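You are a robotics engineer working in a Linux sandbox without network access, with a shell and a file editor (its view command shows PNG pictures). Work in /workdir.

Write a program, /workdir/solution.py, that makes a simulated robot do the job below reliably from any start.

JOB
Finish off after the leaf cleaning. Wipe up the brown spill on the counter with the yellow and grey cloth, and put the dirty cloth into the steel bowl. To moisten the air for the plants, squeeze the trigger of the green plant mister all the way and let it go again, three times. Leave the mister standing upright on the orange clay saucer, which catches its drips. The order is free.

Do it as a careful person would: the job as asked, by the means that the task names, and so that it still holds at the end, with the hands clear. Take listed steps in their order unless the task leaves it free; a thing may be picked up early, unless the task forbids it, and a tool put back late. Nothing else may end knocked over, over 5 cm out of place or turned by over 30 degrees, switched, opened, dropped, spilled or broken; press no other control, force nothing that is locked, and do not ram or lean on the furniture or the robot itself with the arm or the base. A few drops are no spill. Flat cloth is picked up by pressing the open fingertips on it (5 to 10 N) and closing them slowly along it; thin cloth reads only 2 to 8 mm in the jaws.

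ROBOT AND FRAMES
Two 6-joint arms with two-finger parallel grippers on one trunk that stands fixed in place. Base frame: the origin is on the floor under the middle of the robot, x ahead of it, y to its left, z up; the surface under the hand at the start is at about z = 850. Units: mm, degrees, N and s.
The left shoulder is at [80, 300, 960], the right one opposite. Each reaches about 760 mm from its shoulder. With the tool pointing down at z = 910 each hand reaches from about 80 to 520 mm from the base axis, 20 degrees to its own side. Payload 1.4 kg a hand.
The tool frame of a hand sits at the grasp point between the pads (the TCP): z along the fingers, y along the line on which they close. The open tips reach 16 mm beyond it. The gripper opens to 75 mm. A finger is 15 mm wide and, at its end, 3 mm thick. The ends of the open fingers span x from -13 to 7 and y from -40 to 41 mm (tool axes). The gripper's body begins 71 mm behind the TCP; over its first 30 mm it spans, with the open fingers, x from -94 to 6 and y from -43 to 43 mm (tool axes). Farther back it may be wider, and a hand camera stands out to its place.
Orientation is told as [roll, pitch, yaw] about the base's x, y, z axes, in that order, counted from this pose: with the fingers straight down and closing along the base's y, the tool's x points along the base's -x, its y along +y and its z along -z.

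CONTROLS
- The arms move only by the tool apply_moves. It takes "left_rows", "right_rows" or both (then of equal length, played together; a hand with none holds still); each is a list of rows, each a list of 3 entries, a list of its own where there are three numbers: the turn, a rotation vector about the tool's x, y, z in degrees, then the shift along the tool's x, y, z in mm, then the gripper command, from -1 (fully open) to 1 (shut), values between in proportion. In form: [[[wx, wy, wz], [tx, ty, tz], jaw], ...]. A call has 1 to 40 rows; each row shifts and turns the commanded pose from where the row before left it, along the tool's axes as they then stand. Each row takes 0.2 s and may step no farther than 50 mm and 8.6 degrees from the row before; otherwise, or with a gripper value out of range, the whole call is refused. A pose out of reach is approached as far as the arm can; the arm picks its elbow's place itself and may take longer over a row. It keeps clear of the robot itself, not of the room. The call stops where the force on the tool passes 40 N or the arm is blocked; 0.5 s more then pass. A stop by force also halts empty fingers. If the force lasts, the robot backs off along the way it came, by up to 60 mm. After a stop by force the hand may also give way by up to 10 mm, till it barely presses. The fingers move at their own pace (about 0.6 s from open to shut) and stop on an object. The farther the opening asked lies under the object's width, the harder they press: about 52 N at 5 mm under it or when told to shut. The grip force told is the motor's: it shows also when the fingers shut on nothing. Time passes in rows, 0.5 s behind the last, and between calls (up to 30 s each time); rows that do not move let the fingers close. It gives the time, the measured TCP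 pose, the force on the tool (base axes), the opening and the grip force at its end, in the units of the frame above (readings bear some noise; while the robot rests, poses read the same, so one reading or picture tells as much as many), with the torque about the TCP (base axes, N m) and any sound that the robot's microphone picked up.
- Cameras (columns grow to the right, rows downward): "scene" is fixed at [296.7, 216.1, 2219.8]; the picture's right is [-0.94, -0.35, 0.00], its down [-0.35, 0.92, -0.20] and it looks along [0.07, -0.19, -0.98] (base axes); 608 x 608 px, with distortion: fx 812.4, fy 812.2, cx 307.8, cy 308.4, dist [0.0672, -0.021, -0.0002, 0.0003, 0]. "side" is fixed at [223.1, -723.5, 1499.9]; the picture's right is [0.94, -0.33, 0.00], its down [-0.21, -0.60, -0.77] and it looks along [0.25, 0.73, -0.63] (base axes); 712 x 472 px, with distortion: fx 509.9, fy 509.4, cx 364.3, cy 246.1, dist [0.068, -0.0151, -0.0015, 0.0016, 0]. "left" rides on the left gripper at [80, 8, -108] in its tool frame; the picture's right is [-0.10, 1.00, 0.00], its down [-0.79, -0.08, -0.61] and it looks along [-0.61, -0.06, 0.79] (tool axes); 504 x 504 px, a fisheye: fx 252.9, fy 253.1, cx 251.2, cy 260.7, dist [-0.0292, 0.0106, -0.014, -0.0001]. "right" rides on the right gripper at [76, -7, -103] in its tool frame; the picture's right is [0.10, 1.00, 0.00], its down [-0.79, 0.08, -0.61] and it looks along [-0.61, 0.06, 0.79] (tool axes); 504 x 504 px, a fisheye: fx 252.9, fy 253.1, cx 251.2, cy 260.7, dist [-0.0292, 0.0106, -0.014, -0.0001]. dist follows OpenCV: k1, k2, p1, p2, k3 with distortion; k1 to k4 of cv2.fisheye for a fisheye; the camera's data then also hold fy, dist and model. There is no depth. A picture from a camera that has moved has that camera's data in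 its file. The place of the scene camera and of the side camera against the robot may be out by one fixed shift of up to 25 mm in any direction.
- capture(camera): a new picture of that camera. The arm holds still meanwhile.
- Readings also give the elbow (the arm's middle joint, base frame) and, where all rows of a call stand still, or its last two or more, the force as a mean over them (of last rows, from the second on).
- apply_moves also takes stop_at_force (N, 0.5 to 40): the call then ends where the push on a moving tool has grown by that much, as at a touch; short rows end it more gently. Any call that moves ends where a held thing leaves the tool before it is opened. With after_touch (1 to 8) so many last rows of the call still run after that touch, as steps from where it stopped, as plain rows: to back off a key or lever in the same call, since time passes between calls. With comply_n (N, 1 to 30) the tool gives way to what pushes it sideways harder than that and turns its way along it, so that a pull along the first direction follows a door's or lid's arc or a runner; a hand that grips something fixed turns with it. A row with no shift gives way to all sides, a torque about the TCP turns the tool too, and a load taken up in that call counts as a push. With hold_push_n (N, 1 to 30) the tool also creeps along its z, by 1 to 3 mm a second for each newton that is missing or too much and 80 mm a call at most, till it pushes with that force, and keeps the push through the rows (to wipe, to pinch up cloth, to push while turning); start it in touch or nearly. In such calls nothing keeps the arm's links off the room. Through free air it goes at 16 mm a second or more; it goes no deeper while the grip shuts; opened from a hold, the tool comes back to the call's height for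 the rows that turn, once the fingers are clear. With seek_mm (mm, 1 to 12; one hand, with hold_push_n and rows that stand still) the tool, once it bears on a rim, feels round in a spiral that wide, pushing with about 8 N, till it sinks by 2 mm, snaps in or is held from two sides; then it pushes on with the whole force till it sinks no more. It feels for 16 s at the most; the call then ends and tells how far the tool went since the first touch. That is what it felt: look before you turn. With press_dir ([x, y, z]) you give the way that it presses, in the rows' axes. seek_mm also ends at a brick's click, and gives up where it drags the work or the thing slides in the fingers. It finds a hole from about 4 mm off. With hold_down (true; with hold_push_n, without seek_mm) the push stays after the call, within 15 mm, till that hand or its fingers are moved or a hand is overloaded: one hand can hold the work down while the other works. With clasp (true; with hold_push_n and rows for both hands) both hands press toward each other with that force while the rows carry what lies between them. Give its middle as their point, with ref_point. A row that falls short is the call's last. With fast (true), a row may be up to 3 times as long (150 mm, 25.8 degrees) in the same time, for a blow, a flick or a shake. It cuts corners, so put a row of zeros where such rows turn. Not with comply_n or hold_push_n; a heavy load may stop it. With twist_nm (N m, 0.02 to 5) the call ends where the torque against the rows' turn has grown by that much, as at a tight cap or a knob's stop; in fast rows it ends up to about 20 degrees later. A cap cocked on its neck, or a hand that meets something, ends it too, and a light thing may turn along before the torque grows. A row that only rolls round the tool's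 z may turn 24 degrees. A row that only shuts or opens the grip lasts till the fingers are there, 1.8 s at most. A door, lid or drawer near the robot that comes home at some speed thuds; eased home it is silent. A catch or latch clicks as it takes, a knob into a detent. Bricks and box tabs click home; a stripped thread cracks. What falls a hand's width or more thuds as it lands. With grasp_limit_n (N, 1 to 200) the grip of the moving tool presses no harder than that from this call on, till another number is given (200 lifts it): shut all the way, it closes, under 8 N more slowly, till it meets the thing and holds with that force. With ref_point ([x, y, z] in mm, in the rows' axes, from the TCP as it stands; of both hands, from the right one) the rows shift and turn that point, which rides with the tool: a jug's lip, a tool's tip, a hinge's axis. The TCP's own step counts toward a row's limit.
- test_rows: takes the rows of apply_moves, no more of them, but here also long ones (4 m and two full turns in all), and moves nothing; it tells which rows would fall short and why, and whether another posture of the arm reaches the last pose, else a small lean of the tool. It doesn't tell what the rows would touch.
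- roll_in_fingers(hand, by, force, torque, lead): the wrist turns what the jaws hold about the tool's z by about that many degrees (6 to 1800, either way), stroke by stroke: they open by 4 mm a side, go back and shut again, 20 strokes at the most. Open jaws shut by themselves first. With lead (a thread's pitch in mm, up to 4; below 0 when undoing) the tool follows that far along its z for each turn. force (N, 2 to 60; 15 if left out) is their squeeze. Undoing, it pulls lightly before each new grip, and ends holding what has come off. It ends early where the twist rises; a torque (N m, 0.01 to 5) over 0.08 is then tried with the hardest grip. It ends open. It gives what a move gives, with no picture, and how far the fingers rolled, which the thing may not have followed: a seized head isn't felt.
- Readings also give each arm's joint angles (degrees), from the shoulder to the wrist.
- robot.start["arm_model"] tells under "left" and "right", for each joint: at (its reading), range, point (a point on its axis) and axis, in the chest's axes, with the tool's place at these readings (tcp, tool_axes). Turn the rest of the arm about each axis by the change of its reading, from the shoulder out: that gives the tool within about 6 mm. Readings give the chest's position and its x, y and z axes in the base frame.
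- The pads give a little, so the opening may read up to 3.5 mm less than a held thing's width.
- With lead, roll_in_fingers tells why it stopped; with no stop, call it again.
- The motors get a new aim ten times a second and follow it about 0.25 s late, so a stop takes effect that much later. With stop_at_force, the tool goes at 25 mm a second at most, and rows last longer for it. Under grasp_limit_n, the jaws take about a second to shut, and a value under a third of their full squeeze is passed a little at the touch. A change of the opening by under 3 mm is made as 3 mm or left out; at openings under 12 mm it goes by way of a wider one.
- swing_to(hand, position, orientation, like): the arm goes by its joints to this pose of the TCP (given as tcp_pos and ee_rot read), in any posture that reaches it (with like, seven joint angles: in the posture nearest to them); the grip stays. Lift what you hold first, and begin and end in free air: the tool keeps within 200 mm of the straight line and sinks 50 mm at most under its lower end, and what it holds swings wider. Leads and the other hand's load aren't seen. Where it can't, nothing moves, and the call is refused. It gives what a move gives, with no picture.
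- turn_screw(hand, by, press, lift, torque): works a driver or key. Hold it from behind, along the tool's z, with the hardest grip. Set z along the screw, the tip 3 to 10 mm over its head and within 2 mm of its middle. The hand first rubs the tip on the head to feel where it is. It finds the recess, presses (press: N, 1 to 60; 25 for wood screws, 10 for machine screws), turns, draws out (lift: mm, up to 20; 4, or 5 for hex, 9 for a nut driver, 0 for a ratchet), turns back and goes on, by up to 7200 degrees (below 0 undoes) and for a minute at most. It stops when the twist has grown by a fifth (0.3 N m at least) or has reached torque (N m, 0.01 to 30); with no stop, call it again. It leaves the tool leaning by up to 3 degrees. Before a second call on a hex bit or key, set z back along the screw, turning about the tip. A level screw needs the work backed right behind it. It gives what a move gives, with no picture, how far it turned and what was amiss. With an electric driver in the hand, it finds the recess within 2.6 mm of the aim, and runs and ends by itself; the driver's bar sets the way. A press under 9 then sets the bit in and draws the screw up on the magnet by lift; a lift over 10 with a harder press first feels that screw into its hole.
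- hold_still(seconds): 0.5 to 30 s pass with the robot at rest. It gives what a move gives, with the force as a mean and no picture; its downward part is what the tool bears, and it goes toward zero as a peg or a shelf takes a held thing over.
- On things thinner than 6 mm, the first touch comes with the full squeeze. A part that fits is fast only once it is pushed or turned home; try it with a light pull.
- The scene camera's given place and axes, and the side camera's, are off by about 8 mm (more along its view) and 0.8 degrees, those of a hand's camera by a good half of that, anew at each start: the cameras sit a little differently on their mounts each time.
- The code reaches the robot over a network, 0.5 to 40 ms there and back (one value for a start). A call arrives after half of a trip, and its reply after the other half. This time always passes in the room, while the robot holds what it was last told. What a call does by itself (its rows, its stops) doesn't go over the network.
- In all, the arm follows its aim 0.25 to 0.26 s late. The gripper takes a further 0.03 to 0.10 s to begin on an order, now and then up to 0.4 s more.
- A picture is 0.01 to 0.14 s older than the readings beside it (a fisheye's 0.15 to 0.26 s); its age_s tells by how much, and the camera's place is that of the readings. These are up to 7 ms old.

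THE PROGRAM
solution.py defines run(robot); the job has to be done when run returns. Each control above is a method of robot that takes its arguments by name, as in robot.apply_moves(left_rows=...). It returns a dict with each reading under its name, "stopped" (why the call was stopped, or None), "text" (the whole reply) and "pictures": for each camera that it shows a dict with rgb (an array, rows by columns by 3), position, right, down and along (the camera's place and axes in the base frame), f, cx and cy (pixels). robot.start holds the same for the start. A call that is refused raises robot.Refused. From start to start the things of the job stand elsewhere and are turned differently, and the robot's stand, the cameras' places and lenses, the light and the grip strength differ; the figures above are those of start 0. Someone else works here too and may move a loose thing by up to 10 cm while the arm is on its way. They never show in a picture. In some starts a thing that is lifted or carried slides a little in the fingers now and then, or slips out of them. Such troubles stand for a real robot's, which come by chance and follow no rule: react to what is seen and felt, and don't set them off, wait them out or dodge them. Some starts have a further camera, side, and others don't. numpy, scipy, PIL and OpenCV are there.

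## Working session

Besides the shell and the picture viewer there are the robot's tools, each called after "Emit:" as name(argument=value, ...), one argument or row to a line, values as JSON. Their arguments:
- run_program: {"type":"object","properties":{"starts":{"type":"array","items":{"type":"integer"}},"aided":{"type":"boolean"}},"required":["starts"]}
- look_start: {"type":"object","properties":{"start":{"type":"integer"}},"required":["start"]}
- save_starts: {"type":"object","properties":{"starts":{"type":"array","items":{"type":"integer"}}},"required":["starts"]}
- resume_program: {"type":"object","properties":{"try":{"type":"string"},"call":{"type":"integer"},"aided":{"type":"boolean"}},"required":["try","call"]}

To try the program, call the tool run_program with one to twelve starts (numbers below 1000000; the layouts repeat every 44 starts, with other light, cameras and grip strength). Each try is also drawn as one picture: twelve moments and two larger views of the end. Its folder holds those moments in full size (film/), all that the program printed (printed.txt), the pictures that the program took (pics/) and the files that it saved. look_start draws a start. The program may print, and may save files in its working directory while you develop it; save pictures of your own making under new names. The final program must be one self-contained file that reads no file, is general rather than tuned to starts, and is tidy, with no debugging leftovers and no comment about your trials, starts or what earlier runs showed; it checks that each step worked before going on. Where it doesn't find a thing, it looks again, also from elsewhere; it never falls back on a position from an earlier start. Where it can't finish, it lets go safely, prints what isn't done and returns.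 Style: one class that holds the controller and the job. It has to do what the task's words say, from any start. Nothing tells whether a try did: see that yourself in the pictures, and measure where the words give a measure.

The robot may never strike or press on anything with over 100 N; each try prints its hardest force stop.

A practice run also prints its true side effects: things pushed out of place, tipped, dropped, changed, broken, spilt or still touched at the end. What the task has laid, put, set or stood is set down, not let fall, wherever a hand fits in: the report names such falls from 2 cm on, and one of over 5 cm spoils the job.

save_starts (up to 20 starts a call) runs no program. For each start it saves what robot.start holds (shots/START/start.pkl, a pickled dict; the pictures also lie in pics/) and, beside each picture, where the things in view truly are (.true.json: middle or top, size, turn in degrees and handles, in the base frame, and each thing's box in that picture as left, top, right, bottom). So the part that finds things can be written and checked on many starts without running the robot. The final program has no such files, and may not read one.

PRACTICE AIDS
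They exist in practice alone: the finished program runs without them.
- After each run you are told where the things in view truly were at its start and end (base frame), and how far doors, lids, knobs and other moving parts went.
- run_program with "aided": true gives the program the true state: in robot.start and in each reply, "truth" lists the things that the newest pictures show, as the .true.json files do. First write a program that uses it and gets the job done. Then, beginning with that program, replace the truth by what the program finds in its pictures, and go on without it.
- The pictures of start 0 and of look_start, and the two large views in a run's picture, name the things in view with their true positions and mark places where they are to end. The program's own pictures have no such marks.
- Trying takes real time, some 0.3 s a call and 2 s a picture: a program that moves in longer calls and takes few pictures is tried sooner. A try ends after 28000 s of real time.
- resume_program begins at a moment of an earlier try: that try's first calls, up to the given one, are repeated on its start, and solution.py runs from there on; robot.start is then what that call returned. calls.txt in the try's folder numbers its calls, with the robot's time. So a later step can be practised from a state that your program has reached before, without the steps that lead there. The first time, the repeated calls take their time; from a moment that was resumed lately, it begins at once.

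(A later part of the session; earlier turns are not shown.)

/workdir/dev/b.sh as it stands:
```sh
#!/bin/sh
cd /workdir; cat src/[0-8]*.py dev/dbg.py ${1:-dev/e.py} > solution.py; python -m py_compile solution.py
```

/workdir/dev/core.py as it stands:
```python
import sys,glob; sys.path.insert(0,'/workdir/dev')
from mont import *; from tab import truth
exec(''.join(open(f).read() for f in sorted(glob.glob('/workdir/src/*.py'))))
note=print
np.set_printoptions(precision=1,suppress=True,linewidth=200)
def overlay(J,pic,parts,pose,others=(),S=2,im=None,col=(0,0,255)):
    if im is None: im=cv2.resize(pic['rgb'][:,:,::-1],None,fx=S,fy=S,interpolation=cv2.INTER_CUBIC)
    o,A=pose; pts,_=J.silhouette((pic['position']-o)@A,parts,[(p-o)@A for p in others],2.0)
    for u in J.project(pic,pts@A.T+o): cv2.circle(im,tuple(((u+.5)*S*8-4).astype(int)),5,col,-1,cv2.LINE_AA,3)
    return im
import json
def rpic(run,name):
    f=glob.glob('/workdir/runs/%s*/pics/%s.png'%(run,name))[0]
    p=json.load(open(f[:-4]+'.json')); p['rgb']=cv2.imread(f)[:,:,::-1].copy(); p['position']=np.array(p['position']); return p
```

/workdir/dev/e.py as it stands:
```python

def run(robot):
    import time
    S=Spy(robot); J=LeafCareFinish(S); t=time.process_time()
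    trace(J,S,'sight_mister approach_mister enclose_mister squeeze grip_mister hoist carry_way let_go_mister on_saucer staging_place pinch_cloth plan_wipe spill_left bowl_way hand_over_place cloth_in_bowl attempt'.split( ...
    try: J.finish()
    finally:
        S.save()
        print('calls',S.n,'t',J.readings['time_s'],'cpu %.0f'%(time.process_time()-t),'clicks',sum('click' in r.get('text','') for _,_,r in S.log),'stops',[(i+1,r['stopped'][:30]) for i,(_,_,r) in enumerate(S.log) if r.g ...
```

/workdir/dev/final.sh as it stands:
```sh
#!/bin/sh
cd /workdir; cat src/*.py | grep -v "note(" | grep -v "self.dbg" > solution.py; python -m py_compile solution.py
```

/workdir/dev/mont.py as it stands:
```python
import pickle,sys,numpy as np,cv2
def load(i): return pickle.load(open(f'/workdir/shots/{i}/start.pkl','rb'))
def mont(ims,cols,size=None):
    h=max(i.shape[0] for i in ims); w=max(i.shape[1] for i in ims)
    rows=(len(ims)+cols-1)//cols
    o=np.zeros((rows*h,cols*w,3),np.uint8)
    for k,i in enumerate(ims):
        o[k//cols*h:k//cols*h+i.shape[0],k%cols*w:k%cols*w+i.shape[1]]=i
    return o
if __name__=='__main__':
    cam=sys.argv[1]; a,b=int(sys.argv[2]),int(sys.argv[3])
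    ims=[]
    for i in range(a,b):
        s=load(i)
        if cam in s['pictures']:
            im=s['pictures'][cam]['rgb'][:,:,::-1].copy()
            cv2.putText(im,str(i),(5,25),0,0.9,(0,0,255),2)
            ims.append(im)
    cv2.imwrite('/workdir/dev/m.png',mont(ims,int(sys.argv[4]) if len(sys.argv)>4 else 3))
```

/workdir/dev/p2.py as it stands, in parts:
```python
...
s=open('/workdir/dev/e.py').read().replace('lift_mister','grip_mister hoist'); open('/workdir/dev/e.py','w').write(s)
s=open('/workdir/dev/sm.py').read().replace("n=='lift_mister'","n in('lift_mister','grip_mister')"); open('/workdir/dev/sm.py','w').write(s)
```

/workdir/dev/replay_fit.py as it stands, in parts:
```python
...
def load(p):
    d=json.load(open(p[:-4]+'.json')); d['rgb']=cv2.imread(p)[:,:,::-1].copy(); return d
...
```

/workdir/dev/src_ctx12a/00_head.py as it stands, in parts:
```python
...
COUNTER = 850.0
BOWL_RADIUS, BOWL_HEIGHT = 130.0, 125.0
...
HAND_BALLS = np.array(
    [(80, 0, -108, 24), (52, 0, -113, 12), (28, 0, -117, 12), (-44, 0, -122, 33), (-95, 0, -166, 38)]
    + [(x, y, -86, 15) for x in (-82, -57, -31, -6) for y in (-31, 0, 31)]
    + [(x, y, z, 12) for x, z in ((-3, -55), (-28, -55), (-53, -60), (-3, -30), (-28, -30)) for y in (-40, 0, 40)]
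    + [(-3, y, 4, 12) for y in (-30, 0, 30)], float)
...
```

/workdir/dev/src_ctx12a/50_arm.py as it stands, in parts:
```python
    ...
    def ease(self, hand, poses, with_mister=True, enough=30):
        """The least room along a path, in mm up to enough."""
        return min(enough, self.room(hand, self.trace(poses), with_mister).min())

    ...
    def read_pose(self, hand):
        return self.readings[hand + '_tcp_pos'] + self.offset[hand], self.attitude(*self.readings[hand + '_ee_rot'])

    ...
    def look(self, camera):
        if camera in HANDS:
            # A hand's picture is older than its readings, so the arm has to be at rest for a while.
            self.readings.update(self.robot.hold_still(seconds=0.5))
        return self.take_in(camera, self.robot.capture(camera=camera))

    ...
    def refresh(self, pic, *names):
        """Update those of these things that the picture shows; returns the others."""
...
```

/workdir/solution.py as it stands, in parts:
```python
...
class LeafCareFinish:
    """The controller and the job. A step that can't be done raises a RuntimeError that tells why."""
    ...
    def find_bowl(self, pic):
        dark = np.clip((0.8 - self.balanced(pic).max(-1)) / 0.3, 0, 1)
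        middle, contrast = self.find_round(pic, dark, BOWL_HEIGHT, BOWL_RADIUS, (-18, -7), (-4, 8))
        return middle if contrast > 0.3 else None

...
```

View /workdir/dev/m1.png

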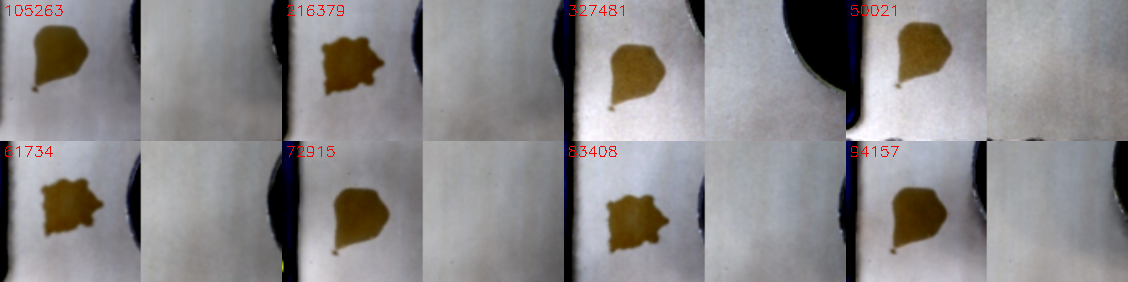

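View /workdir/dev/m2.png

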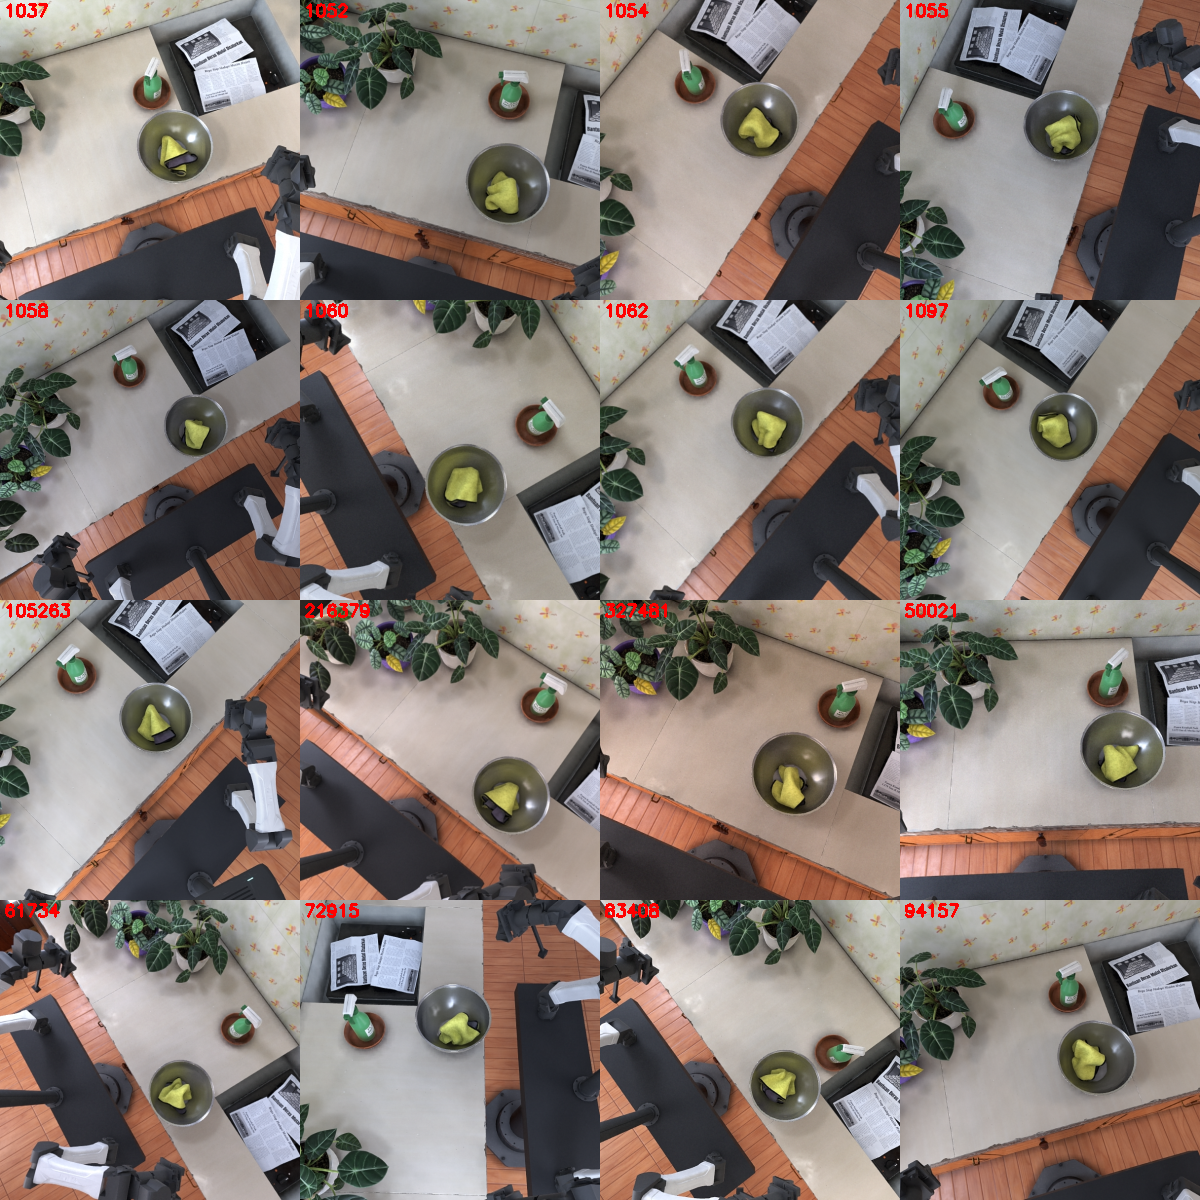

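```bash
cd /workdir && cat > dev/t3.py <<'EOF'
exec(open('/workdir/dev/core.py').read())
import os
class R: pass
r=R(); r.start=load(0); J=LeafCareFinish(r)
fs=sorted(glob.glob('runs/066_start327481/pics/*_scene.png')); last=None; show=[]
for i,f in enumerate(fs):
    n=os.path.basename(f)[:-4]; p=rpic('066_start327481',n); b=J.find_bowl(p)
    if b is not None and (last is None or np.linalg.norm(b-last)>5):
        print(n,b); 
        if last is not None: show+=[fs[i-1],f]
        last=b
show=list(dict.fromkeys(show))[:4]; print(show)
cv2.imwrite('dev/m.png',np.hstack([cv2.resize(cv2.imread(f),(400,400),interpolation=cv2.INTER_AREA) for f in show]))
EOF
python dev/t3.py; md5sum solution.py runs/066_start327481/solution.py runs/065_start1052/solution.py; grep -n "open(\|truth\|pickle\|print(" solution.py
```

```text
000_scene [ 535.  -201.2  850. ]
085_scene [ 530.3 -197.2  850. ]
098_scene [ 535.7 -199.6  850. ]
136_scene [ 508.  -143.5  850. ]
['runs/066_start327481/pics/083_scene.png', 'runs/066_start327481/pics/085_scene.png', 'runs/066_start327481/pics/088_scene.png', 'runs/066_start327481/pics/098_scene.png']
23b171a1ed5d87979f114af655a2a1be  solution.py
23b171a1ed5d87979f114af655a2a1be  runs/066_start327481/solution.py
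23b171a1ed5d87979f114af655a2a1be  runs/065_start1052/solution.py
1545:                print(f'Not done: {name} ({trouble})')
```

View /workdir/dev/m.png

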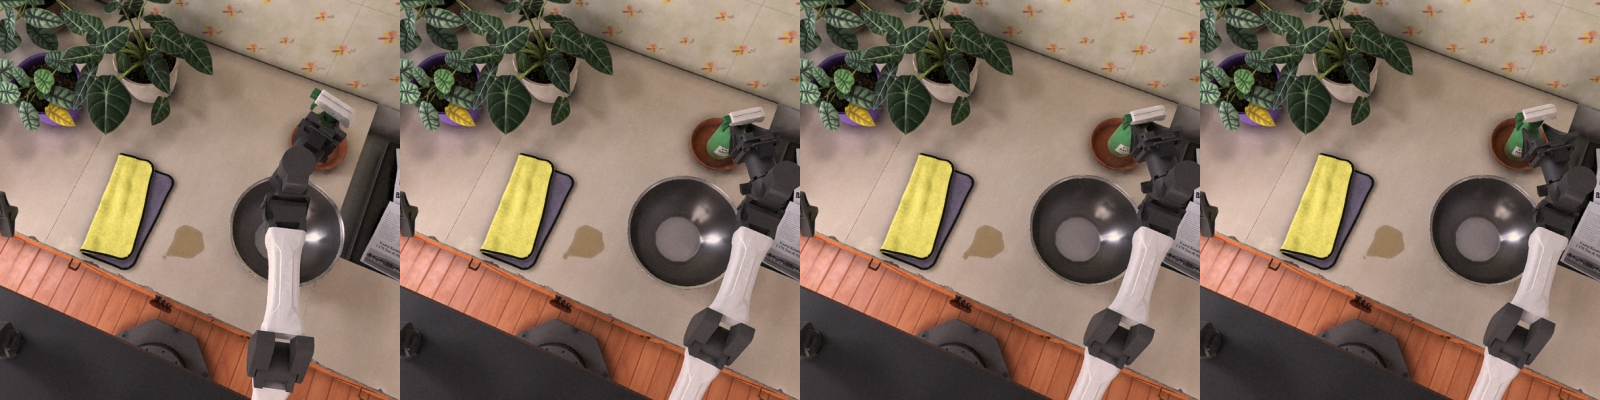

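```bash
cd /workdir && python - <<'EOF'
import cv2,glob,numpy as np
fs=sorted(glob.glob('/workdir/runs/066_start327481/pics/*_scene.png')); i=[k for k,f in enumerate(fs) if '136_' in f][0]
show=fs[i-2:i+2]; print([f[-13:] for f in show])
cv2.imwrite('/workdir/dev/m.png',np.hstack([cv2.resize(cv2.imread(f),(400,400),interpolation=cv2.INTER_AREA) for f in show]))
EOF
```

```text
['132_scene.png', '134_scene.png', '136_scene.png', '138_scene.png']
```

View /workdir/dev/m.png

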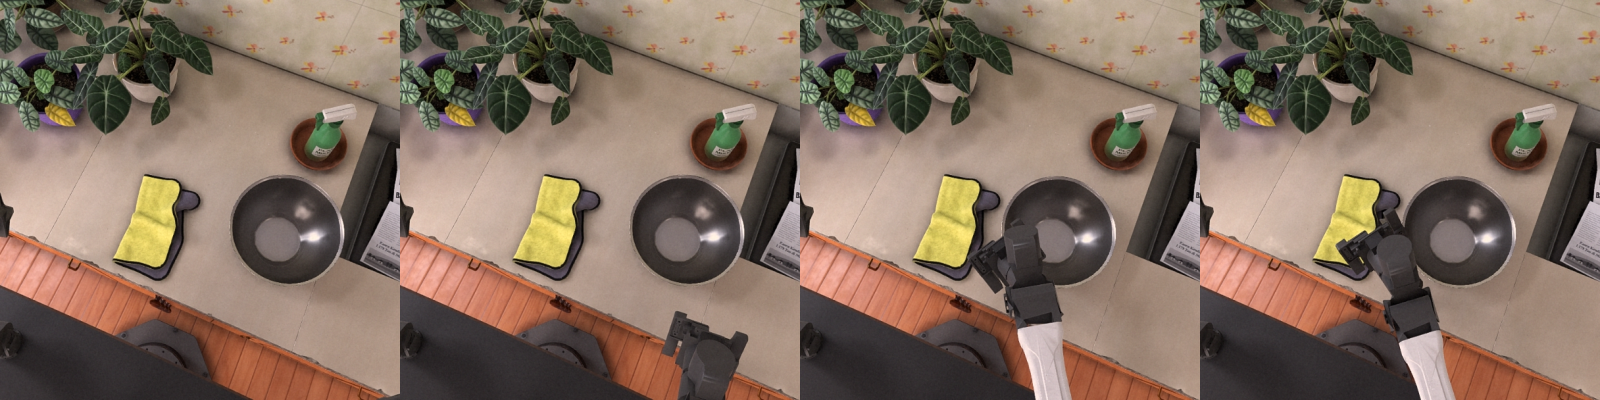

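```bash
cd /workdir && cp solution.py dev/solution_final.py && sh dev/b.sh && echo built
```

```text
built
```

Emit:
run_program(
  starts=[327481],
  aided=true,
)

```text
start 327481: the program ran to its end; ended at 222 s after 165 calls; force stops 0; side effects: none; picture: runs/067_start327481/film.png
truly, at the start (base frame, mm): microfibre cloth middle [457.0, 190.0, 856.0], its own corners [[582.0, 112.0, 853.0], [598.0, 179.0, 858.0], [346.0, 129.0, 859.0], [323.0, 117.0, 854.0]], 57% lying open; steel mixing bowl middle [538.0, -197.0, 912.0], turned 95.0 degrees; trigger of the mister middle [660.0, 79.0, 1030.0], turned to -0.0 degrees (shut 0.0, open 20.0); plant mister middle [660.0, 40.0, 931.0], turned -90.0 degrees; plant saucer middle [817.0, -205.0, 864.0], turned 114.0 degrees; mid-height leaf at the front of the middle plant middle [543.0, 451.0, 1011.0], turned to 0.0 degrees (shut 0.0, open 55.0); wilted leaf middle [608.0, 420.0, 975.0], turned -90.0 degrees; largest low leaf at the front of the middle plant middle [560.0, 486.0, 988.0], turned to 0.0 degrees (shut 0.0, open 55.0); mid-height leaf at the front right of the middle p middle [624.0, 410.0, 1004.0], turned to 0.3 degrees (shut 0.0, open 55.0); long leaf of the back plant middle [630.0, 280.0, 1054.0], turned to 0.4 degrees (shut 0.0, open 55.0); stalk of the mid-height leaf at the front of the m middle [595.0, 479.0, 1003.0], turned to 0.1 degrees (shut 0.0, open -45.0); stalk of the largest low leaf at the front of the  middle [602.0, 488.0, 979.0], turned to 0.0 degrees (shut 0.0, open -45.0); second largest low leaf at the front of the middle middle [578.0, 513.0, 982.0], turned to -0.0 degrees (shut 0.0, open 55.0); smallest low leaf at the front of the middle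 plant middle [621.0, 470.0, 984.0], turned to 0.0 degrees (shut 0.0, open 55.0); stalk of the mid-height leaf at the front right of middle [635.0, 451.0, 989.0], turned to 0.0 degrees (shut 0.0, open -45.0); stalk of the smallest low leaf at the front of the middle [631.0, 478.0, 973.0], turned to -0.0 degrees (shut 0.0, open 45.0)
truly, at the end (base frame, mm): microfibre cloth middle [522.0, -193.0, 883.0], its own corners [[517.0, -258.0, 869.0], [510.0, -236.0, 862.0], [476.0, -139.0, 895.0], [495.0, -160.0, 862.0]], 19% lying open; steel mixing bowl middle [539.0, -197.0, 912.0], turned 94.0 degrees; trigger of the mister middle [776.0, -176.0, 1038.0], turned to -0.0 degrees (shut 0.0, open 20.0); plant mister middle [801.0, -207.0, 939.0], turned -52.0 degrees; plant saucer middle [817.0, -205.0, 864.0], turned 115.0 degrees; mid-height leaf at the front of the middle plant middle [543.0, 451.0, 1011.0], turned to 0.0 degrees (shut 0.0, open 55.0); dark leaf of the left plant middle [501.0, 563.0, 1040.0], turned to 0.8 degrees (shut 0.0, open 55.0); low leaf at the front right of the left plant middle [380.0, 609.0, 952.0], turned to 0.5 degrees (shut 0.0, open 55.0); wilted leaf middle [608.0, 420.0, 975.0], turned -90.0 degrees; high leaf at the front of the middle plant middle [569.0, 521.0, 1029.0], turned to 0.1 degrees (shut 0.0, open 55.0); stalk of the mid-height leaf at the front of the m middle [595.0, 479.0, 1003.0], turned to 0.1 degrees (shut 0.0, open -45.0); second largest low leaf at the front of the middle middle [578.0, 513.0, 982.0], turned to -0.0 degrees (shut 0.0, open 55.0); mid-height leaf at the front right of the middle p middle [624.0, 410.0, 1004.0], turned to 0.3 degrees (shut 0.0, open 55.0); long leaf of the back plant middle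 [630.0, 280.0, 1054.0], turned to 0.4 degrees (shut 0.0, open 55.0); stalk of the largest low leaf at the front of the  middle [602.0, 488.0, 979.0], turned to 0.0 degrees (shut 0.0, open -45.0); stalk of the high leaf at the front of the middle  middle [609.0, 504.0, 1004.0], turned to 0.0 degrees (shut 0.0, open -45.0)
truly, parts that move: trigger of the mister turns from 0 (shut) to 20 (open) degrees: -0 at the start, -0 to 20 on the way, -0 at the end; mid-height leaf at the front of the middle plant turns from 0 (shut) to 55 (open) degrees: 0 at the start, 0 to 0 on the way, 0 at the end; largest low leaf at the front of the middle plant turns from 0 (shut) to 55 (open) degrees: 0 at the start, 0 to 0 on the way, 0 at the end; mid-height leaf at the front right of the middle p turns from 0 (shut) to 55 (open) degrees: 0.3 at the start, 0.3 to 0.3 on the way, 0.3 at the end; long leaf of the back plant turns from 0 (shut) to 55 (open) degrees: 0.4 at the start, 0.4 to 0.4 on the way, 0.4 at the end; stalk of the mid-height leaf at the front of the m turns from 0 (shut) to -45 (open) degrees: 0.1 at the start, 0.1 to 0.1 on the way, 0.1 at the end; stalk of the largest low leaf at the front of the  turns from 0 (shut) to -45 (open) degrees: 0 at the start, 0 to 0 on the way, 0 at the end; second largest low leaf at the front of the middle turns from 0 (shut) to 55 (open) degrees: -0 at the start, -0 to -0 on the way, -0 at the end
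calls 165 t 221.0 cpu 22 clicks 3 stops [] reach [] heard []
```

```bash
cd /workdir && sed -n 118,134p runs/066_start327481/calls.txt | tr '\n' ';'; ls runs/066_start327481/pics | grep png | tail -14 | tr '\n' ' '; tail -16 runs/066_start327481/calls.txt | tr '\n' ';'; cat > dev/x_at.py <<'EOF'

def run(robot):
    J=LeafCareFinish(robot); s=robot.start
    J.refresh(J.look('scene'),'bowl')
    print('t',s['time_s'],'tcp',s['right_tcp_pos'],s['right_ee_rot'],'force',s['right_wrist_force'],'elbow',s['right_elbow'],'bowl',J.bowl)
    p,a=J.read_pose(RIGHT)
    balls=p+HAND_BALLS[:,:3]@a.T
    print('lowest hand point over the rim',(balls[:,2]-HAND_BALLS[:,3]).min()-COUNTER-BOWL_HEIGHT,'room',J.ease(RIGHT,[(p,a)],enough=300))
EOF
sh dev/b.sh dev/x_at.py
```

```text
118 149.4 s apply_moves;119 149.4 s capture;120 152.8 s apply_moves;121 152.8 s capture;122 156.2 s apply_moves;123 156.2 s capture;124 158.7 s apply_moves;125 158.7 s capture;126 161.6 s apply_moves;127 161.6 s capture;128 163.1 s hold_still;129 163.1 s capture;130 164.5 s apply_moves;131 166.6 s apply_moves;132 167.9 s apply_moves;133 178.0 s apply_moves;134 180.2 s apply_moves;117_scene.png 119_scene.png 121_scene.png 124_scene.png 132_scene.png 134_scene.png 136_scene.png 138_scene.png 140_scene.png 142_right.png 150_scene.png 152_scene.png 160_scene.png 161_scene.png 131 166.6 s apply_moves;132 167.9 s apply_moves;133 178.0 s apply_moves;134 180.2 s apply_moves;135 183.6 s apply_moves;136 183.6 s capture;137 187.3 s apply_moves;138 187.3 s capture;139 190.9 s apply_moves;140 191.6 s apply_moves;141 198.5 s apply_moves;142 199.2 s apply_moves;143 201.6 s apply_moves;144 205.4 s apply_moves;145 205.4 s capture;146 206.0 s capture;
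```

Emit:
resume_program(
  try="066_start327481",
  call=122,
)

```text
start 327481: the program ran to its end; ended at 156 s after 1 calls; force stops 0; side effects: none; picture: runs/068_start327481/film.png
truly, at the start (base frame, mm): microfibre cloth middle [457.0, 190.0, 856.0], its own corners [[582.0, 112.0, 853.0], [598.0, 179.0, 858.0], [346.0, 129.0, 859.0], [323.0, 117.0, 854.0]], 57% lying open; steel mixing bowl middle [538.0, -197.0, 912.0], turned 95.0 degrees; trigger of the mister middle [660.0, 79.0, 1030.0], turned to -0.0 degrees (shut 0.0, open 20.0); plant mister middle [660.0, 40.0, 931.0], turned -90.0 degrees; plant saucer middle [817.0, -205.0, 864.0], turned 114.0 degrees; mid-height leaf at the front of the middle plant middle [543.0, 451.0, 1011.0], turned to 0.0 degrees (shut 0.0, open 55.0); wilted leaf middle [608.0, 420.0, 975.0], turned -90.0 degrees; largest low leaf at the front of the middle plant middle [560.0, 486.0, 988.0], turned to 0.0 degrees (shut 0.0, open 55.0); mid-height leaf at the front right of the middle p middle [624.0, 410.0, 1004.0], turned to 0.3 degrees (shut 0.0, open 55.0); long leaf of the back plant middle [630.0, 280.0, 1054.0], turned to 0.4 degrees (shut 0.0, open 55.0); stalk of the mid-height leaf at the front of the m middle [595.0, 479.0, 1003.0], turned to 0.1 degrees (shut 0.0, open -45.0); stalk of the largest low leaf at the front of the  middle [602.0, 488.0, 979.0], turned to 0.0 degrees (shut 0.0, open -45.0); second largest low leaf at the front of the middle middle [578.0, 513.0, 982.0], turned to -0.0 degrees (shut 0.0, open 55.0); smallest low leaf at the front of the middle plant middle [621.0, 470.0, 984.0], turned to 0.0 degrees (shut 0.0, open 55.0); stalk of the mid-height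 leaf at the front right of middle [635.0, 451.0, 989.0], turned to 0.0 degrees (shut 0.0, open -45.0); stalk of the smallest low leaf at the front of the middle [631.0, 478.0, 973.0], turned to -0.0 degrees (shut 0.0, open 45.0)
truly, at the end (base frame, mm): microfibre cloth middle [451.0, 102.0, 860.0], its own corners [[559.0, 27.0, 853.0], [579.0, 91.0, 858.0], [355.0, 44.0, 859.0], [331.0, 30.0, 854.0]], 48% lying open; steel mixing bowl middle [511.0, -139.0, 912.0], turned 94.0 degrees; trigger of the mister middle [782.0, -177.0, 1038.0], turned to -0.0 degrees (shut 0.0, open 20.0); plant mister middle [806.0, -208.0, 939.0], turned -52.0 degrees; plant saucer middle [817.0, -205.0, 864.0], turned 115.0 degrees; mid-height leaf at the front of the middle plant middle [543.0, 451.0, 1011.0], turned to 0.0 degrees (shut 0.0, open 55.0); dark leaf of the left plant middle [501.0, 563.0, 1040.0], turned to 0.8 degrees (shut 0.0, open 55.0); low leaf at the front right of the left plant middle [380.0, 609.0, 952.0], turned to 0.5 degrees (shut 0.0, open 55.0); largest low leaf at the front of the middle plant middle [560.0, 486.0, 988.0], turned to 0.0 degrees (shut 0.0, open 55.0); wilted leaf middle [608.0, 420.0, 975.0], turned -90.0 degrees; high leaf at the front of the middle plant middle [569.0, 521.0, 1029.0], turned to 0.1 degrees (shut 0.0, open 55.0); stalk of the mid-height leaf at the front of the m middle [595.0, 479.0, 1003.0], turned to 0.1 degrees (shut 0.0, open -45.0); second largest low leaf at the front of the middle middle [578.0, 513.0, 982.0], turned to -0.0 degrees (shut 0.0, open 55.0); mid-height leaf at the front right of the middle p middle [624.0, 410.0, 1004.0], turned to 0.3 degrees (shut 0.0, open 55.0); long leaf of the back plant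 middle [630.0, 280.0, 1054.0], turned to 0.4 degrees (shut 0.0, open 55.0); stalk of the largest low leaf at the front of the  middle [602.0, 488.0, 979.0], turned to 0.0 degrees (shut 0.0, open -45.0)
truly, parts that move: trigger of the mister turns from 0 (shut) to 20 (open) degrees: -0 at the start, -0 to 20 on the way, -0 at the end; mid-height leaf at the front of the middle plant turns from 0 (shut) to 55 (open) degrees: 0 at the start, 0 to 0 on the way, 0 at the end; largest low leaf at the front of the middle plant turns from 0 (shut) to 55 (open) degrees: 0 at the start, 0 to 0 on the way, 0 at the end; mid-height leaf at the front right of the middle p turns from 0 (shut) to 55 (open) degrees: 0.3 at the start, 0.3 to 0.3 on the way, 0.3 at the end; long leaf of the back plant turns from 0 (shut) to 55 (open) degrees: 0.4 at the start, 0.4 to 0.4 on the way, 0.4 at the end; stalk of the mid-height leaf at the front of the m turns from 0 (shut) to -45 (open) degrees: 0.1 at the start, 0.1 to 0.1 on the way, 0.1 at the end; stalk of the largest low leaf at the front of the  turns from 0 (shut) to -45 (open) degrees: 0 at the start, 0 to 0 on the way, 0 at the end; second largest low leaf at the front of the middle turns from 0 (shut) to 55 (open) degrees: -0 at the start, -0 to -0 on the way, -0 at the end
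t 156.2 tcp [392.0, -58.2, 1032.6] [-1.9, -41.1, 58.3] force [-3.5, -2.5, -2.2] elbow [95.0, -277.9, 1223.1] bowl [ 508.  -143.5  850. ]
lowest hand point over the rim 43.80999349577087 room 46.34697164570243
```

```bash
cd /workdir && sh dev/final.sh && md5sum solution.py dev/solution_final.py
```

```text
23b171a1ed5d87979f114af655a2a1be  solution.py
23b171a1ed5d87979f114af655a2a1be  dev/solution_final.py
```

Emit:
run_program(
  starts=[438592,549603,650714,761825],
)

```text
start 438592: the program ran to its end; ended at 203 s after 154 calls; force stops 0; side effects: none; picture: runs/069_start438592/film.png
truly, at the start (base frame, mm): microfibre cloth middle [457.0, 240.0, 856.0], its own corners [[582.0, 162.0, 853.0], [598.0, 229.0, 858.0], [346.0, 179.0, 859.0], [323.0, 167.0, 854.0]], 57% lying open; steel mixing bowl middle [418.0, -163.0, 912.0], turned -82.0 degrees; trigger of the mister middle [660.0, 129.0, 1030.0], turned to -0.0 degrees (shut 0.0, open 20.0); plant mister middle [660.0, 90.0, 931.0], turned -90.0 degrees; plant saucer middle [722.0, -90.0, 864.0], turned 154.0 degrees; wilted leaf middle [608.0, 470.0, 975.0], turned -90.0 degrees; mid-height leaf at the front of the middle plant middle [543.0, 501.0, 1011.0], turned to 0.0 degrees (shut 0.0, open 55.0); long leaf of the back plant middle [630.0, 330.0, 1054.0], turned to 0.4 degrees (shut 0.0, open 55.0); mid-height leaf at the front right of the middle p middle [624.0, 460.0, 1004.0], turned to 0.3 degrees (shut 0.0, open 55.0); largest low leaf at the front of the middle plant middle [560.0, 536.0, 988.0], turned to 0.0 degrees (shut 0.0, open 55.0); front sheet of newspaper middle [665.0, -523.0, 791.0], its own corners [[590.0, -375.0, 775.0], [562.0, -653.0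, 771.0], [743.0, -671.0, 798.0], [771.0, -393.0, 801.0]], 100% lying open; stalk of the mid-height leaf at the front of the m middle [595.0, 529.0, 1003.0], turned to 0.1 degrees (shut 0.0, open -45.0); stalk of the largest low leaf at the front of the  middle [602.0, 538.0, 979.0], turned to 0.0 degrees (shut 0.0, open -45.0); stalk of the mid-height leaf at the front right of middle [635.0, 501.0, 989.0], turned to 0.0 degrees (shut 0.0, open -45.0); smallest low leaf at the front of the middle plant middle [621.0, 520.0, 984.0], turned to 0.0 degrees (shut 0.0, open 55.0); low leaf at the front right of the back plant middle [720.0, 258.0, 923.0], turned to 0.0 degrees (shut 0.0, open 55.0)
truly, at the end (base frame, mm): microfibre cloth middle [397.0, -168.0, 886.0], its own corners [[358.0, -172.0, 865.0], [404.0, -155.0, 856.0], [322.0, -151.0, 903.0], [355.0, -160.0, 867.0]], 18% lying open; steel mixing bowl middle [418.0, -163.0, 912.0], turned -82.0 degrees; trigger of the mister middle [723.0, -52.0, 1038.0], turned to -0.0 degrees (shut 0.0, open 20.0); plant mister middle [715.0, -90.0, 939.0], turned -103.0 degrees; plant saucer middle [722.0, -90.0, 864.0], turned 154.0 degrees; mid-height leaf at the front of the middle plant middle [543.0, 501.0, 1011.0], turned to 0.0 degrees (shut 0.0, open 55.0); dark leaf of the left plant middle [501.0, 613.0, 1040.0], turned to 0.8 degrees (shut 0.0, open 55.0); largest low leaf at the front of the middle plant middle [560.0, 536.0, 988.0], turned to 0.0 degrees (shut 0.0, open 55.0); wilted leaf middle [608.0, 470.0, 975.0], turned -90.0 degrees; long leaf of the back plant middle [630.0, 330.0, 1054.0], turned to 0.4 degrees (shut 0.0, open 55.0); low leaf at the front right of the left plant middle [380.0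, 659.0, 952.0], turned to 0.5 degrees (shut 0.0, open 55.0); high leaf at the front of the middle plant middle [569.0, 571.0, 1029.0], turned to 0.1 degrees (shut 0.0, open 55.0); mid-height leaf at the front right of the middle p middle [624.0, 460.0, 1004.0], turned to 0.3 degrees (shut 0.0, open 55.0); stalk of the mid-height leaf at the front of the m middle [595.0, 529.0, 1003.0], turned to 0.1 degrees (shut 0.0, open -45.0); mid-height leaf at the front right of the left pla middle [439.0, 681.0, 1027.0], turned to 0.0 degrees (shut 0.0, open 55.0); second largest low leaf at the front of the middle middle [578.0, 563.0, 982.0], turned to -0.0 degrees (shut 0.0, open 55.0)
truly, parts that move: trigger of the mister turns from 0 (shut) to 20 (open) degrees: -0 at the start, -0 to 20 on the way, -0 at the end; mid-height leaf at the front of the middle plant turns from 0 (shut) to 55 (open) degrees: 0 at the start, 0 to 0 on the way, 0 at the end; long leaf of the back plant turns from 0 (shut) to 55 (open) degrees: 0.4 at the start, 0.4 to 0.4 on the way, 0.4 at the end; mid-height leaf at the front right of the middle p turns from 0 (shut) to 55 (open) degrees: 0.3 at the start, 0.3 to 0.3 on the way, 0.3 at the end; largest low leaf at the front of the middle plant turns from 0 (shut) to 55 (open) degrees: 0 at the start, 0 to 0 on the way, 0 at the end; stalk of the mid-height leaf at the front of the m turns from 0 (shut) to -45 (open) degrees: 0.1 at the start, 0.1 to 0.1 on the way, 0.1 at the end; stalk of the largest low leaf at the front of the  turns from 0 (shut) to -45 (open) degrees: 0 at the start, 0 to 0 on the way, 0 at the end; stalk of the mid-height leaf at the front right of turns from 0 (shut) to -45 (open) degrees: 0 at the start, 0 to 0 on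 the way, 0 at the end

start 549603: the program ran to its end; ended at 211 s after 156 calls; force stops 0; side effects: none; picture: runs/069_start549603/film.png
truly, at the start (base frame, mm): microfibre cloth middle [457.0, 190.0, 856.0], its own corners [[582.0, 112.0, 853.0], [598.0, 179.0, 858.0], [346.0, 129.0, 859.0], [323.0, 117.0, 854.0]], 57% lying open; steel mixing bowl middle [433.0, -204.0, 912.0], turned 93.0 degrees; trigger of the mister middle [660.0, 79.0, 1030.0], turned to -0.0 degrees (shut 0.0, open 20.0); plant mister middle [660.0, 40.0, 931.0], turned -90.0 degrees; plant saucer middle [820.0, -137.0, 864.0], turned 70.0 degrees; mid-height leaf at the front of the middle plant middle [543.0, 451.0, 1011.0], turned to 0.0 degrees (shut 0.0, open 55.0); wilted leaf middle [608.0, 420.0, 975.0], turned -90.0 degrees; largest low leaf at the front of the middle plant middle [560.0, 486.0, 988.0], turned to 0.0 degrees (shut 0.0, open 55.0); mid-height leaf at the front right of the middle p middle [624.0, 410.0, 1004.0], turned to 0.3 degrees (shut 0.0, open 55.0); long leaf of the back plant middle [630.0, 280.0, 1054.0], turned to 0.4 degrees (shut 0.0, open 55.0); stalk of the mid-height leaf at the front of the m middle [595.0, 479.0, 1003.0], turned to 0.1 degrees (shut 0.0, open -45.0); stalk of the largest low leaf at the front of the  middle [602.0, 488.0, 979.0], turned to 0.0 degrees (shut 0.0, open -45.0); second largest low leaf at the front of the middle middle [578.0, 513.0, 982.0], turned to -0.0 degrees (shut 0.0, open 55.0); smallest low leaf at the front of the middle plant middle [621.0, 470.0, 984.0], turned to 0.0 degrees (shut 0.0, open 55.0); stalk of the mid-height leaf at the front right of middle [635.0, 451.0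, 989.0], turned to 0.0 degrees (shut 0.0, open -45.0); stalk of the smallest low leaf at the front of the middle [631.0, 478.0, 973.0], turned to -0.0 degrees (shut 0.0, open 45.0)
truly, at the end (base frame, mm): microfibre cloth middle [422.0, -215.0, 883.0], its own corners [[403.0, -230.0, 857.0], [393.0, -206.0, 857.0], [364.0, -179.0, 890.0], [350.0, -167.0, 896.0]], 21% lying open; steel mixing bowl middle [433.0, -204.0, 912.0], turned 93.0 degrees; trigger of the mister middle [799.0, -102.0, 1038.0], turned to -0.0 degrees (shut 0.0, open 20.0); plant mister middle [800.0, -141.0, 939.0], turned -88.0 degrees; plant saucer middle [820.0, -137.0, 864.0], turned 70.0 degrees; mid-height leaf at the front of the middle plant middle [543.0, 451.0, 1011.0], turned to 0.0 degrees (shut 0.0, open 55.0); dark leaf of the left plant middle [501.0, 563.0, 1040.0], turned to 0.8 degrees (shut 0.0, open 55.0); low leaf at the front right of the left plant middle [380.0, 609.0, 952.0], turned to 0.5 degrees (shut 0.0, open 55.0); largest low leaf at the front of the middle plant middle [560.0, 486.0, 988.0], turned to 0.0 degrees (shut 0.0, open 55.0); high leaf at the front of the middle plant middle [569.0, 521.0, 1029.0], turned to 0.1 degrees (shut 0.0, open 55.0); wilted leaf middle [608.0, 420.0, 975.0], turned -90.0 degrees; stalk of the mid-height leaf at the front of the m middle [595.0, 479.0, 1003.0], turned to 0.1 degrees (shut 0.0, open -45.0); second largest low leaf at the front of the middle middle [578.0, 513.0, 982.0], turned to -0.0 degrees (shut 0.0, open 55.0); mid-height leaf at the front right of the middle p middle [624.0, 410.0, 1004.0], turned to 0.3 degrees (shut 0.0, open 55.0); stalk of the largest low leaf at the front of the  middle [602.0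, 488.0, 979.0], turned to 0.0 degrees (shut 0.0, open -45.0); long leaf of the back plant middle [630.0, 280.0, 1054.0], turned to 0.4 degrees (shut 0.0, open 55.0)
truly, parts that move: trigger of the mister turns from 0 (shut) to 20 (open) degrees: -0 at the start, -0 to 20 on the way, -0 at the end; mid-height leaf at the front of the middle plant turns from 0 (shut) to 55 (open) degrees: 0 at the start, 0 to 0 on the way, 0 at the end; largest low leaf at the front of the middle plant turns from 0 (shut) to 55 (open) degrees: 0 at the start, 0 to 0 on the way, 0 at the end; mid-height leaf at the front right of the middle p turns from 0 (shut) to 55 (open) degrees: 0.3 at the start, 0.3 to 0.3 on the way, 0.3 at the end; long leaf of the back plant turns from 0 (shut) to 55 (open) degrees: 0.4 at the start, 0.4 to 0.4 on the way, 0.4 at the end; stalk of the mid-height leaf at the front of the m turns from 0 (shut) to -45 (open) degrees: 0.1 at the start, 0.1 to 0.1 on the way, 0.1 at the end; stalk of the largest low leaf at the front of the  turns from 0 (shut) to -45 (open) degrees: 0 at the start, 0 to 0 on the way, 0 at the end; second largest low leaf at the front of the middle turns from 0 (shut) to 55 (open) degrees: -0 at the start, -0 to -0 on the way, -0 at the end

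start 650714: the program ran to its end; ended at 261 s after 212 calls; force stops 0; side effects: none; picture: runs/069_start650714/film.png
truly, at the start (base frame, mm): microfibre cloth middle [507.0, 240.0, 856.0], its own corners [[632.0, 162.0, 853.0], [648.0, 229.0, 858.0], [396.0, 179.0, 859.0], [373.0, 167.0, 854.0]], 57% lying open; steel mixing bowl middle [509.0, -160.0, 912.0], turned 166.0 degrees; trigger of the mister middle [710.0, 129.0, 1030.0], turned to -0.0 degrees (shut 0.0, open 20.0); plant mister middle [710.0, 90.0, 931.0], turned -90.0 degrees; plant saucer middle [794.0, -164.0, 864.0], turned 42.0 degrees; mid-height leaf at the front of the middle plant middle [593.0, 501.0, 1011.0], turned to 0.0 degrees (shut 0.0, open 55.0); wilted leaf middle [658.0, 470.0, 975.0], turned -90.0 degrees; long leaf of the back plant middle [680.0, 330.0, 1054.0], turned to 0.4 degrees (shut 0.0, open 55.0); largest low leaf at the front of the middle plant middle [610.0, 536.0, 988.0], turned to 0.0 degrees (shut 0.0, open 55.0); mid-height leaf at the front right of the middle p middle [674.0, 460.0, 1004.0], turned to 0.3 degrees (shut 0.0, open 55.0); stalk of the mid-height leaf at the front of the m middle [645.0, 529.0, 1003.0], turned to 0.1 degrees (shut 0.0, open -45.0); stalk of the largest low leaf at the front of the  middle [652.0, 538.0, 979.0], turned to 0.0 degrees (shut 0.0, open -45.0); second largest low leaf at the front of the middle middle [628.0, 563.0, 982.0], turned to -0.0 degrees (shut 0.0, open 55.0); smallest low leaf at the front of the middle plant middle [671.0, 520.0, 984.0], turned to 0.0 degrees (shut 0.0, open 55.0); stalk of the mid-height leaf at the front right of middle [685.0, 501.0, 989.0], turned to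 0.0 degrees (shut 0.0, open -45.0); low leaf at the front right of the left plant middle [430.0, 659.0, 952.0], turned to 0.5 degrees (shut 0.0, open 55.0)
truly, at the end (base frame, mm): microfibre cloth middle [485.0, -159.0, 885.0], its own corners [[484.0, -169.0, 857.0], [501.0, -224.0, 867.0], [421.0, -159.0, 893.0], [466.0, -155.0, 857.0]], 19% lying open; steel mixing bowl middle [509.0, -160.0, 912.0], turned 166.0 degrees; trigger of the mister middle [768.0, -141.0, 1038.0], turned to -0.0 degrees (shut 0.0, open 20.0); plant mister middle [774.0, -179.0, 939.0], turned -82.0 degrees; plant saucer middle [794.0, -164.0, 864.0], turned 42.0 degrees; mid-height leaf at the front of the middle plant middle [593.0, 501.0, 1011.0], turned to 0.0 degrees (shut 0.0, open 55.0); low leaf at the front right of the left plant middle [430.0, 659.0, 952.0], turned to 0.5 degrees (shut 0.0, open 55.0); dark leaf of the left plant middle [551.0, 613.0, 1040.0], turned to 0.8 degrees (shut 0.0, open 55.0); wilted leaf middle [658.0, 470.0, 975.0], turned -90.0 degrees; mid-height leaf at the front right of the left pla middle [489.0, 681.0, 1027.0], turned to 0.0 degrees (shut 0.0, open 55.0); long leaf of the back plant middle [680.0, 330.0, 1054.0], turned to 0.4 degrees (shut 0.0, open 55.0); high leaf at the front of the middle plant middle [619.0, 571.0, 1029.0], turned to 0.1 degrees (shut 0.0, open 55.0); stalk of the mid-height leaf at the front of the m middle [645.0, 529.0, 1003.0], turned to 0.1 degrees (shut 0.0, open -45.0); mid-height leaf at the front right of the middle p middle [674.0, 460.0, 1004.0], turned to 0.3 degrees (shut 0.0, open 55.0); smaller high leaf at the front of the left plant middle [436.0, 733.0, 1077.0], turned to 0.1 degrees (shut 0.0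, open 55.0); second largest low leaf at the front of the middle middle [628.0, 563.0, 982.0], turned to -0.0 degrees (shut 0.0, open 55.0)
truly, parts that move: trigger of the mister turns from 0 (shut) to 20 (open) degrees: -0 at the start, -0 to 20 on the way, -0 at the end; mid-height leaf at the front of the middle plant turns from 0 (shut) to 55 (open) degrees: 0 at the start, 0 to 0 on the way, 0 at the end; long leaf of the back plant turns from 0 (shut) to 55 (open) degrees: 0.4 at the start, 0.4 to 0.4 on the way, 0.4 at the end; largest low leaf at the front of the middle plant turns from 0 (shut) to 55 (open) degrees: 0 at the start, 0 to 0 on the way, 0 at the end; mid-height leaf at the front right of the middle p turns from 0 (shut) to 55 (open) degrees: 0.3 at the start, 0.3 to 0.3 on the way, 0.3 at the end; stalk of the mid-height leaf at the front of the m turns from 0 (shut) to -45 (open) degrees: 0.1 at the start, 0.1 to 0.1 on the way, 0.1 at the end; stalk of the largest low leaf at the front of the  turns from 0 (shut) to -45 (open) degrees: 0 at the start, 0 to 0 on the way, 0 at the end; second largest low leaf at the front of the middle turns from 0 (shut) to 55 (open) degrees: -0 at the start, -0 to -0 on the way, -0 at the end

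start 761825: the program ran to its end; ended at 205 s after 150 calls; force stops 0; side effects: none; picture: runs/069_start761825/film.png
truly, at the start (base frame, mm): microfibre cloth middle [457.0, 190.0, 856.0], its own corners [[582.0, 112.0, 853.0], [598.0, 179.0, 858.0], [346.0, 129.0, 859.0], [323.0, 117.0, 854.0]], 57% lying open; steel mixing bowl middle [452.0, -197.0, 912.0], turned 82.0 degrees; trigger of the mister middle [660.0, 79.0, 1030.0], turned to -0.0 degrees (shut 0.0, open 20.0); plant mister middle [660.0, 40.0, 931.0], turned -90.0 degrees; plant saucer middle [804.0, -106.0, 864.0], turned 9.0 degrees; mid-height leaf at the front of the middle plant middle [543.0, 451.0, 1011.0], turned to 0.0 degrees (shut 0.0, open 55.0); wilted leaf middle [608.0, 420.0, 975.0], turned -90.0 degrees; largest low leaf at the front of the middle plant middle [560.0, 486.0, 988.0], turned to 0.0 degrees (shut 0.0, open 55.0); mid-height leaf at the front right of the middle p middle [624.0, 410.0, 1004.0], turned to 0.3 degrees (shut 0.0, open 55.0); long leaf of the back plant middle [630.0, 280.0, 1054.0], turned to 0.4 degrees (shut 0.0, open 55.0); stalk of the mid-height leaf at the front of the m middle [595.0, 479.0, 1003.0], turned to 0.1 degrees (shut 0.0, open -45.0); stalk of the largest low leaf at the front of the  middle [602.0, 488.0, 979.0], turned to 0.0 degrees (shut 0.0, open -45.0); second largest low leaf at the front of the middle middle [578.0, 513.0, 982.0], turned to -0.0 degrees (shut 0.0, open 55.0); smallest low leaf at the front of the middle plant middle [621.0, 470.0, 984.0], turned to 0.0 degrees (shut 0.0, open 55.0); stalk of the mid-height leaf at the front right of middle [635.0, 451.0, 989.0], turned to 0.0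 degrees (shut 0.0, open -45.0); stalk of the smallest low leaf at the front of the middle [631.0, 478.0, 973.0], turned to -0.0 degrees (shut 0.0, open 45.0)
truly, at the end (base frame, mm): microfibre cloth middle [430.0, -208.0, 892.0], its own corners [[448.0, -254.0, 861.0], [431.0, -220.0, 860.0], [378.0, -179.0, 887.0], [398.0, -181.0, 861.0]], 15% lying open; steel mixing bowl middle [452.0, -197.0, 912.0], turned 82.0 degrees; trigger of the mister middle [791.0, -73.0, 1038.0], turned to -0.0 degrees (shut 0.0, open 20.0); plant mister middle [793.0, -112.0, 939.0], turned -86.0 degrees; plant saucer middle [804.0, -106.0, 864.0], turned 9.0 degrees; mid-height leaf at the front of the middle plant middle [543.0, 451.0, 1011.0], turned to 0.0 degrees (shut 0.0, open 55.0); dark leaf of the left plant middle [501.0, 563.0, 1040.0], turned to 0.8 degrees (shut 0.0, open 55.0); low leaf at the front right of the left plant middle [380.0, 609.0, 952.0], turned to 0.5 degrees (shut 0.0, open 55.0); largest low leaf at the front of the middle plant middle [560.0, 486.0, 988.0], turned to 0.0 degrees (shut 0.0, open 55.0); wilted leaf middle [608.0, 420.0, 975.0], turned -90.0 degrees; high leaf at the front of the middle plant middle [569.0, 521.0, 1029.0], turned to 0.1 degrees (shut 0.0, open 55.0); stalk of the mid-height leaf at the front of the m middle [595.0, 479.0, 1003.0], turned to 0.1 degrees (shut 0.0, open -45.0); mid-height leaf at the front right of the middle p middle [624.0, 410.0, 1004.0], turned to 0.3 degrees (shut 0.0, open 55.0); long leaf of the back plant middle [630.0, 280.0, 1054.0], turned to 0.4 degrees (shut 0.0, open 55.0); stalk of the largest low leaf at the front of the  middle [602.0, 488.0, 979.0], turned to 0.0 degrees (shut 0.0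, open -45.0); stalk of the high leaf at the front of the middle  middle [609.0, 504.0, 1004.0], turned to 0.0 degrees (shut 0.0, open -45.0)
truly, parts that move: trigger of the mister turns from 0 (shut) to 20 (open) degrees: -0 at the start, -0 to 20 on the way, -0 at the end; mid-height leaf at the front of the middle plant turns from 0 (shut) to 55 (open) degrees: 0 at the start, 0 to 0 on the way, 0 at the end; largest low leaf at the front of the middle plant turns from 0 (shut) to 55 (open) degrees: 0 at the start, 0 to 0 on the way, 0 at the end; mid-height leaf at the front right of the middle p turns from 0 (shut) to 55 (open) degrees: 0.3 at the start, 0.3 to 0.3 on the way, 0.3 at the end; long leaf of the back plant turns from 0 (shut) to 55 (open) degrees: 0.4 at the start, 0.4 to 0.4 on the way, 0.4 at the end; stalk of the mid-height leaf at the front of the m turns from 0 (shut) to -45 (open) degrees: 0.1 at the start, 0.1 to 0.1 on the way, 0.1 at the end; stalk of the largest low leaf at the front of the  turns from 0 (shut) to -45 (open) degrees: 0 at the start, 0 to 0 on the way, 0 at the end; second largest low leaf at the front of the middle turns from 0 (shut) to 55 (open) degrees: -0 at the start, -0 to -0 on the way, -0 at the end
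```

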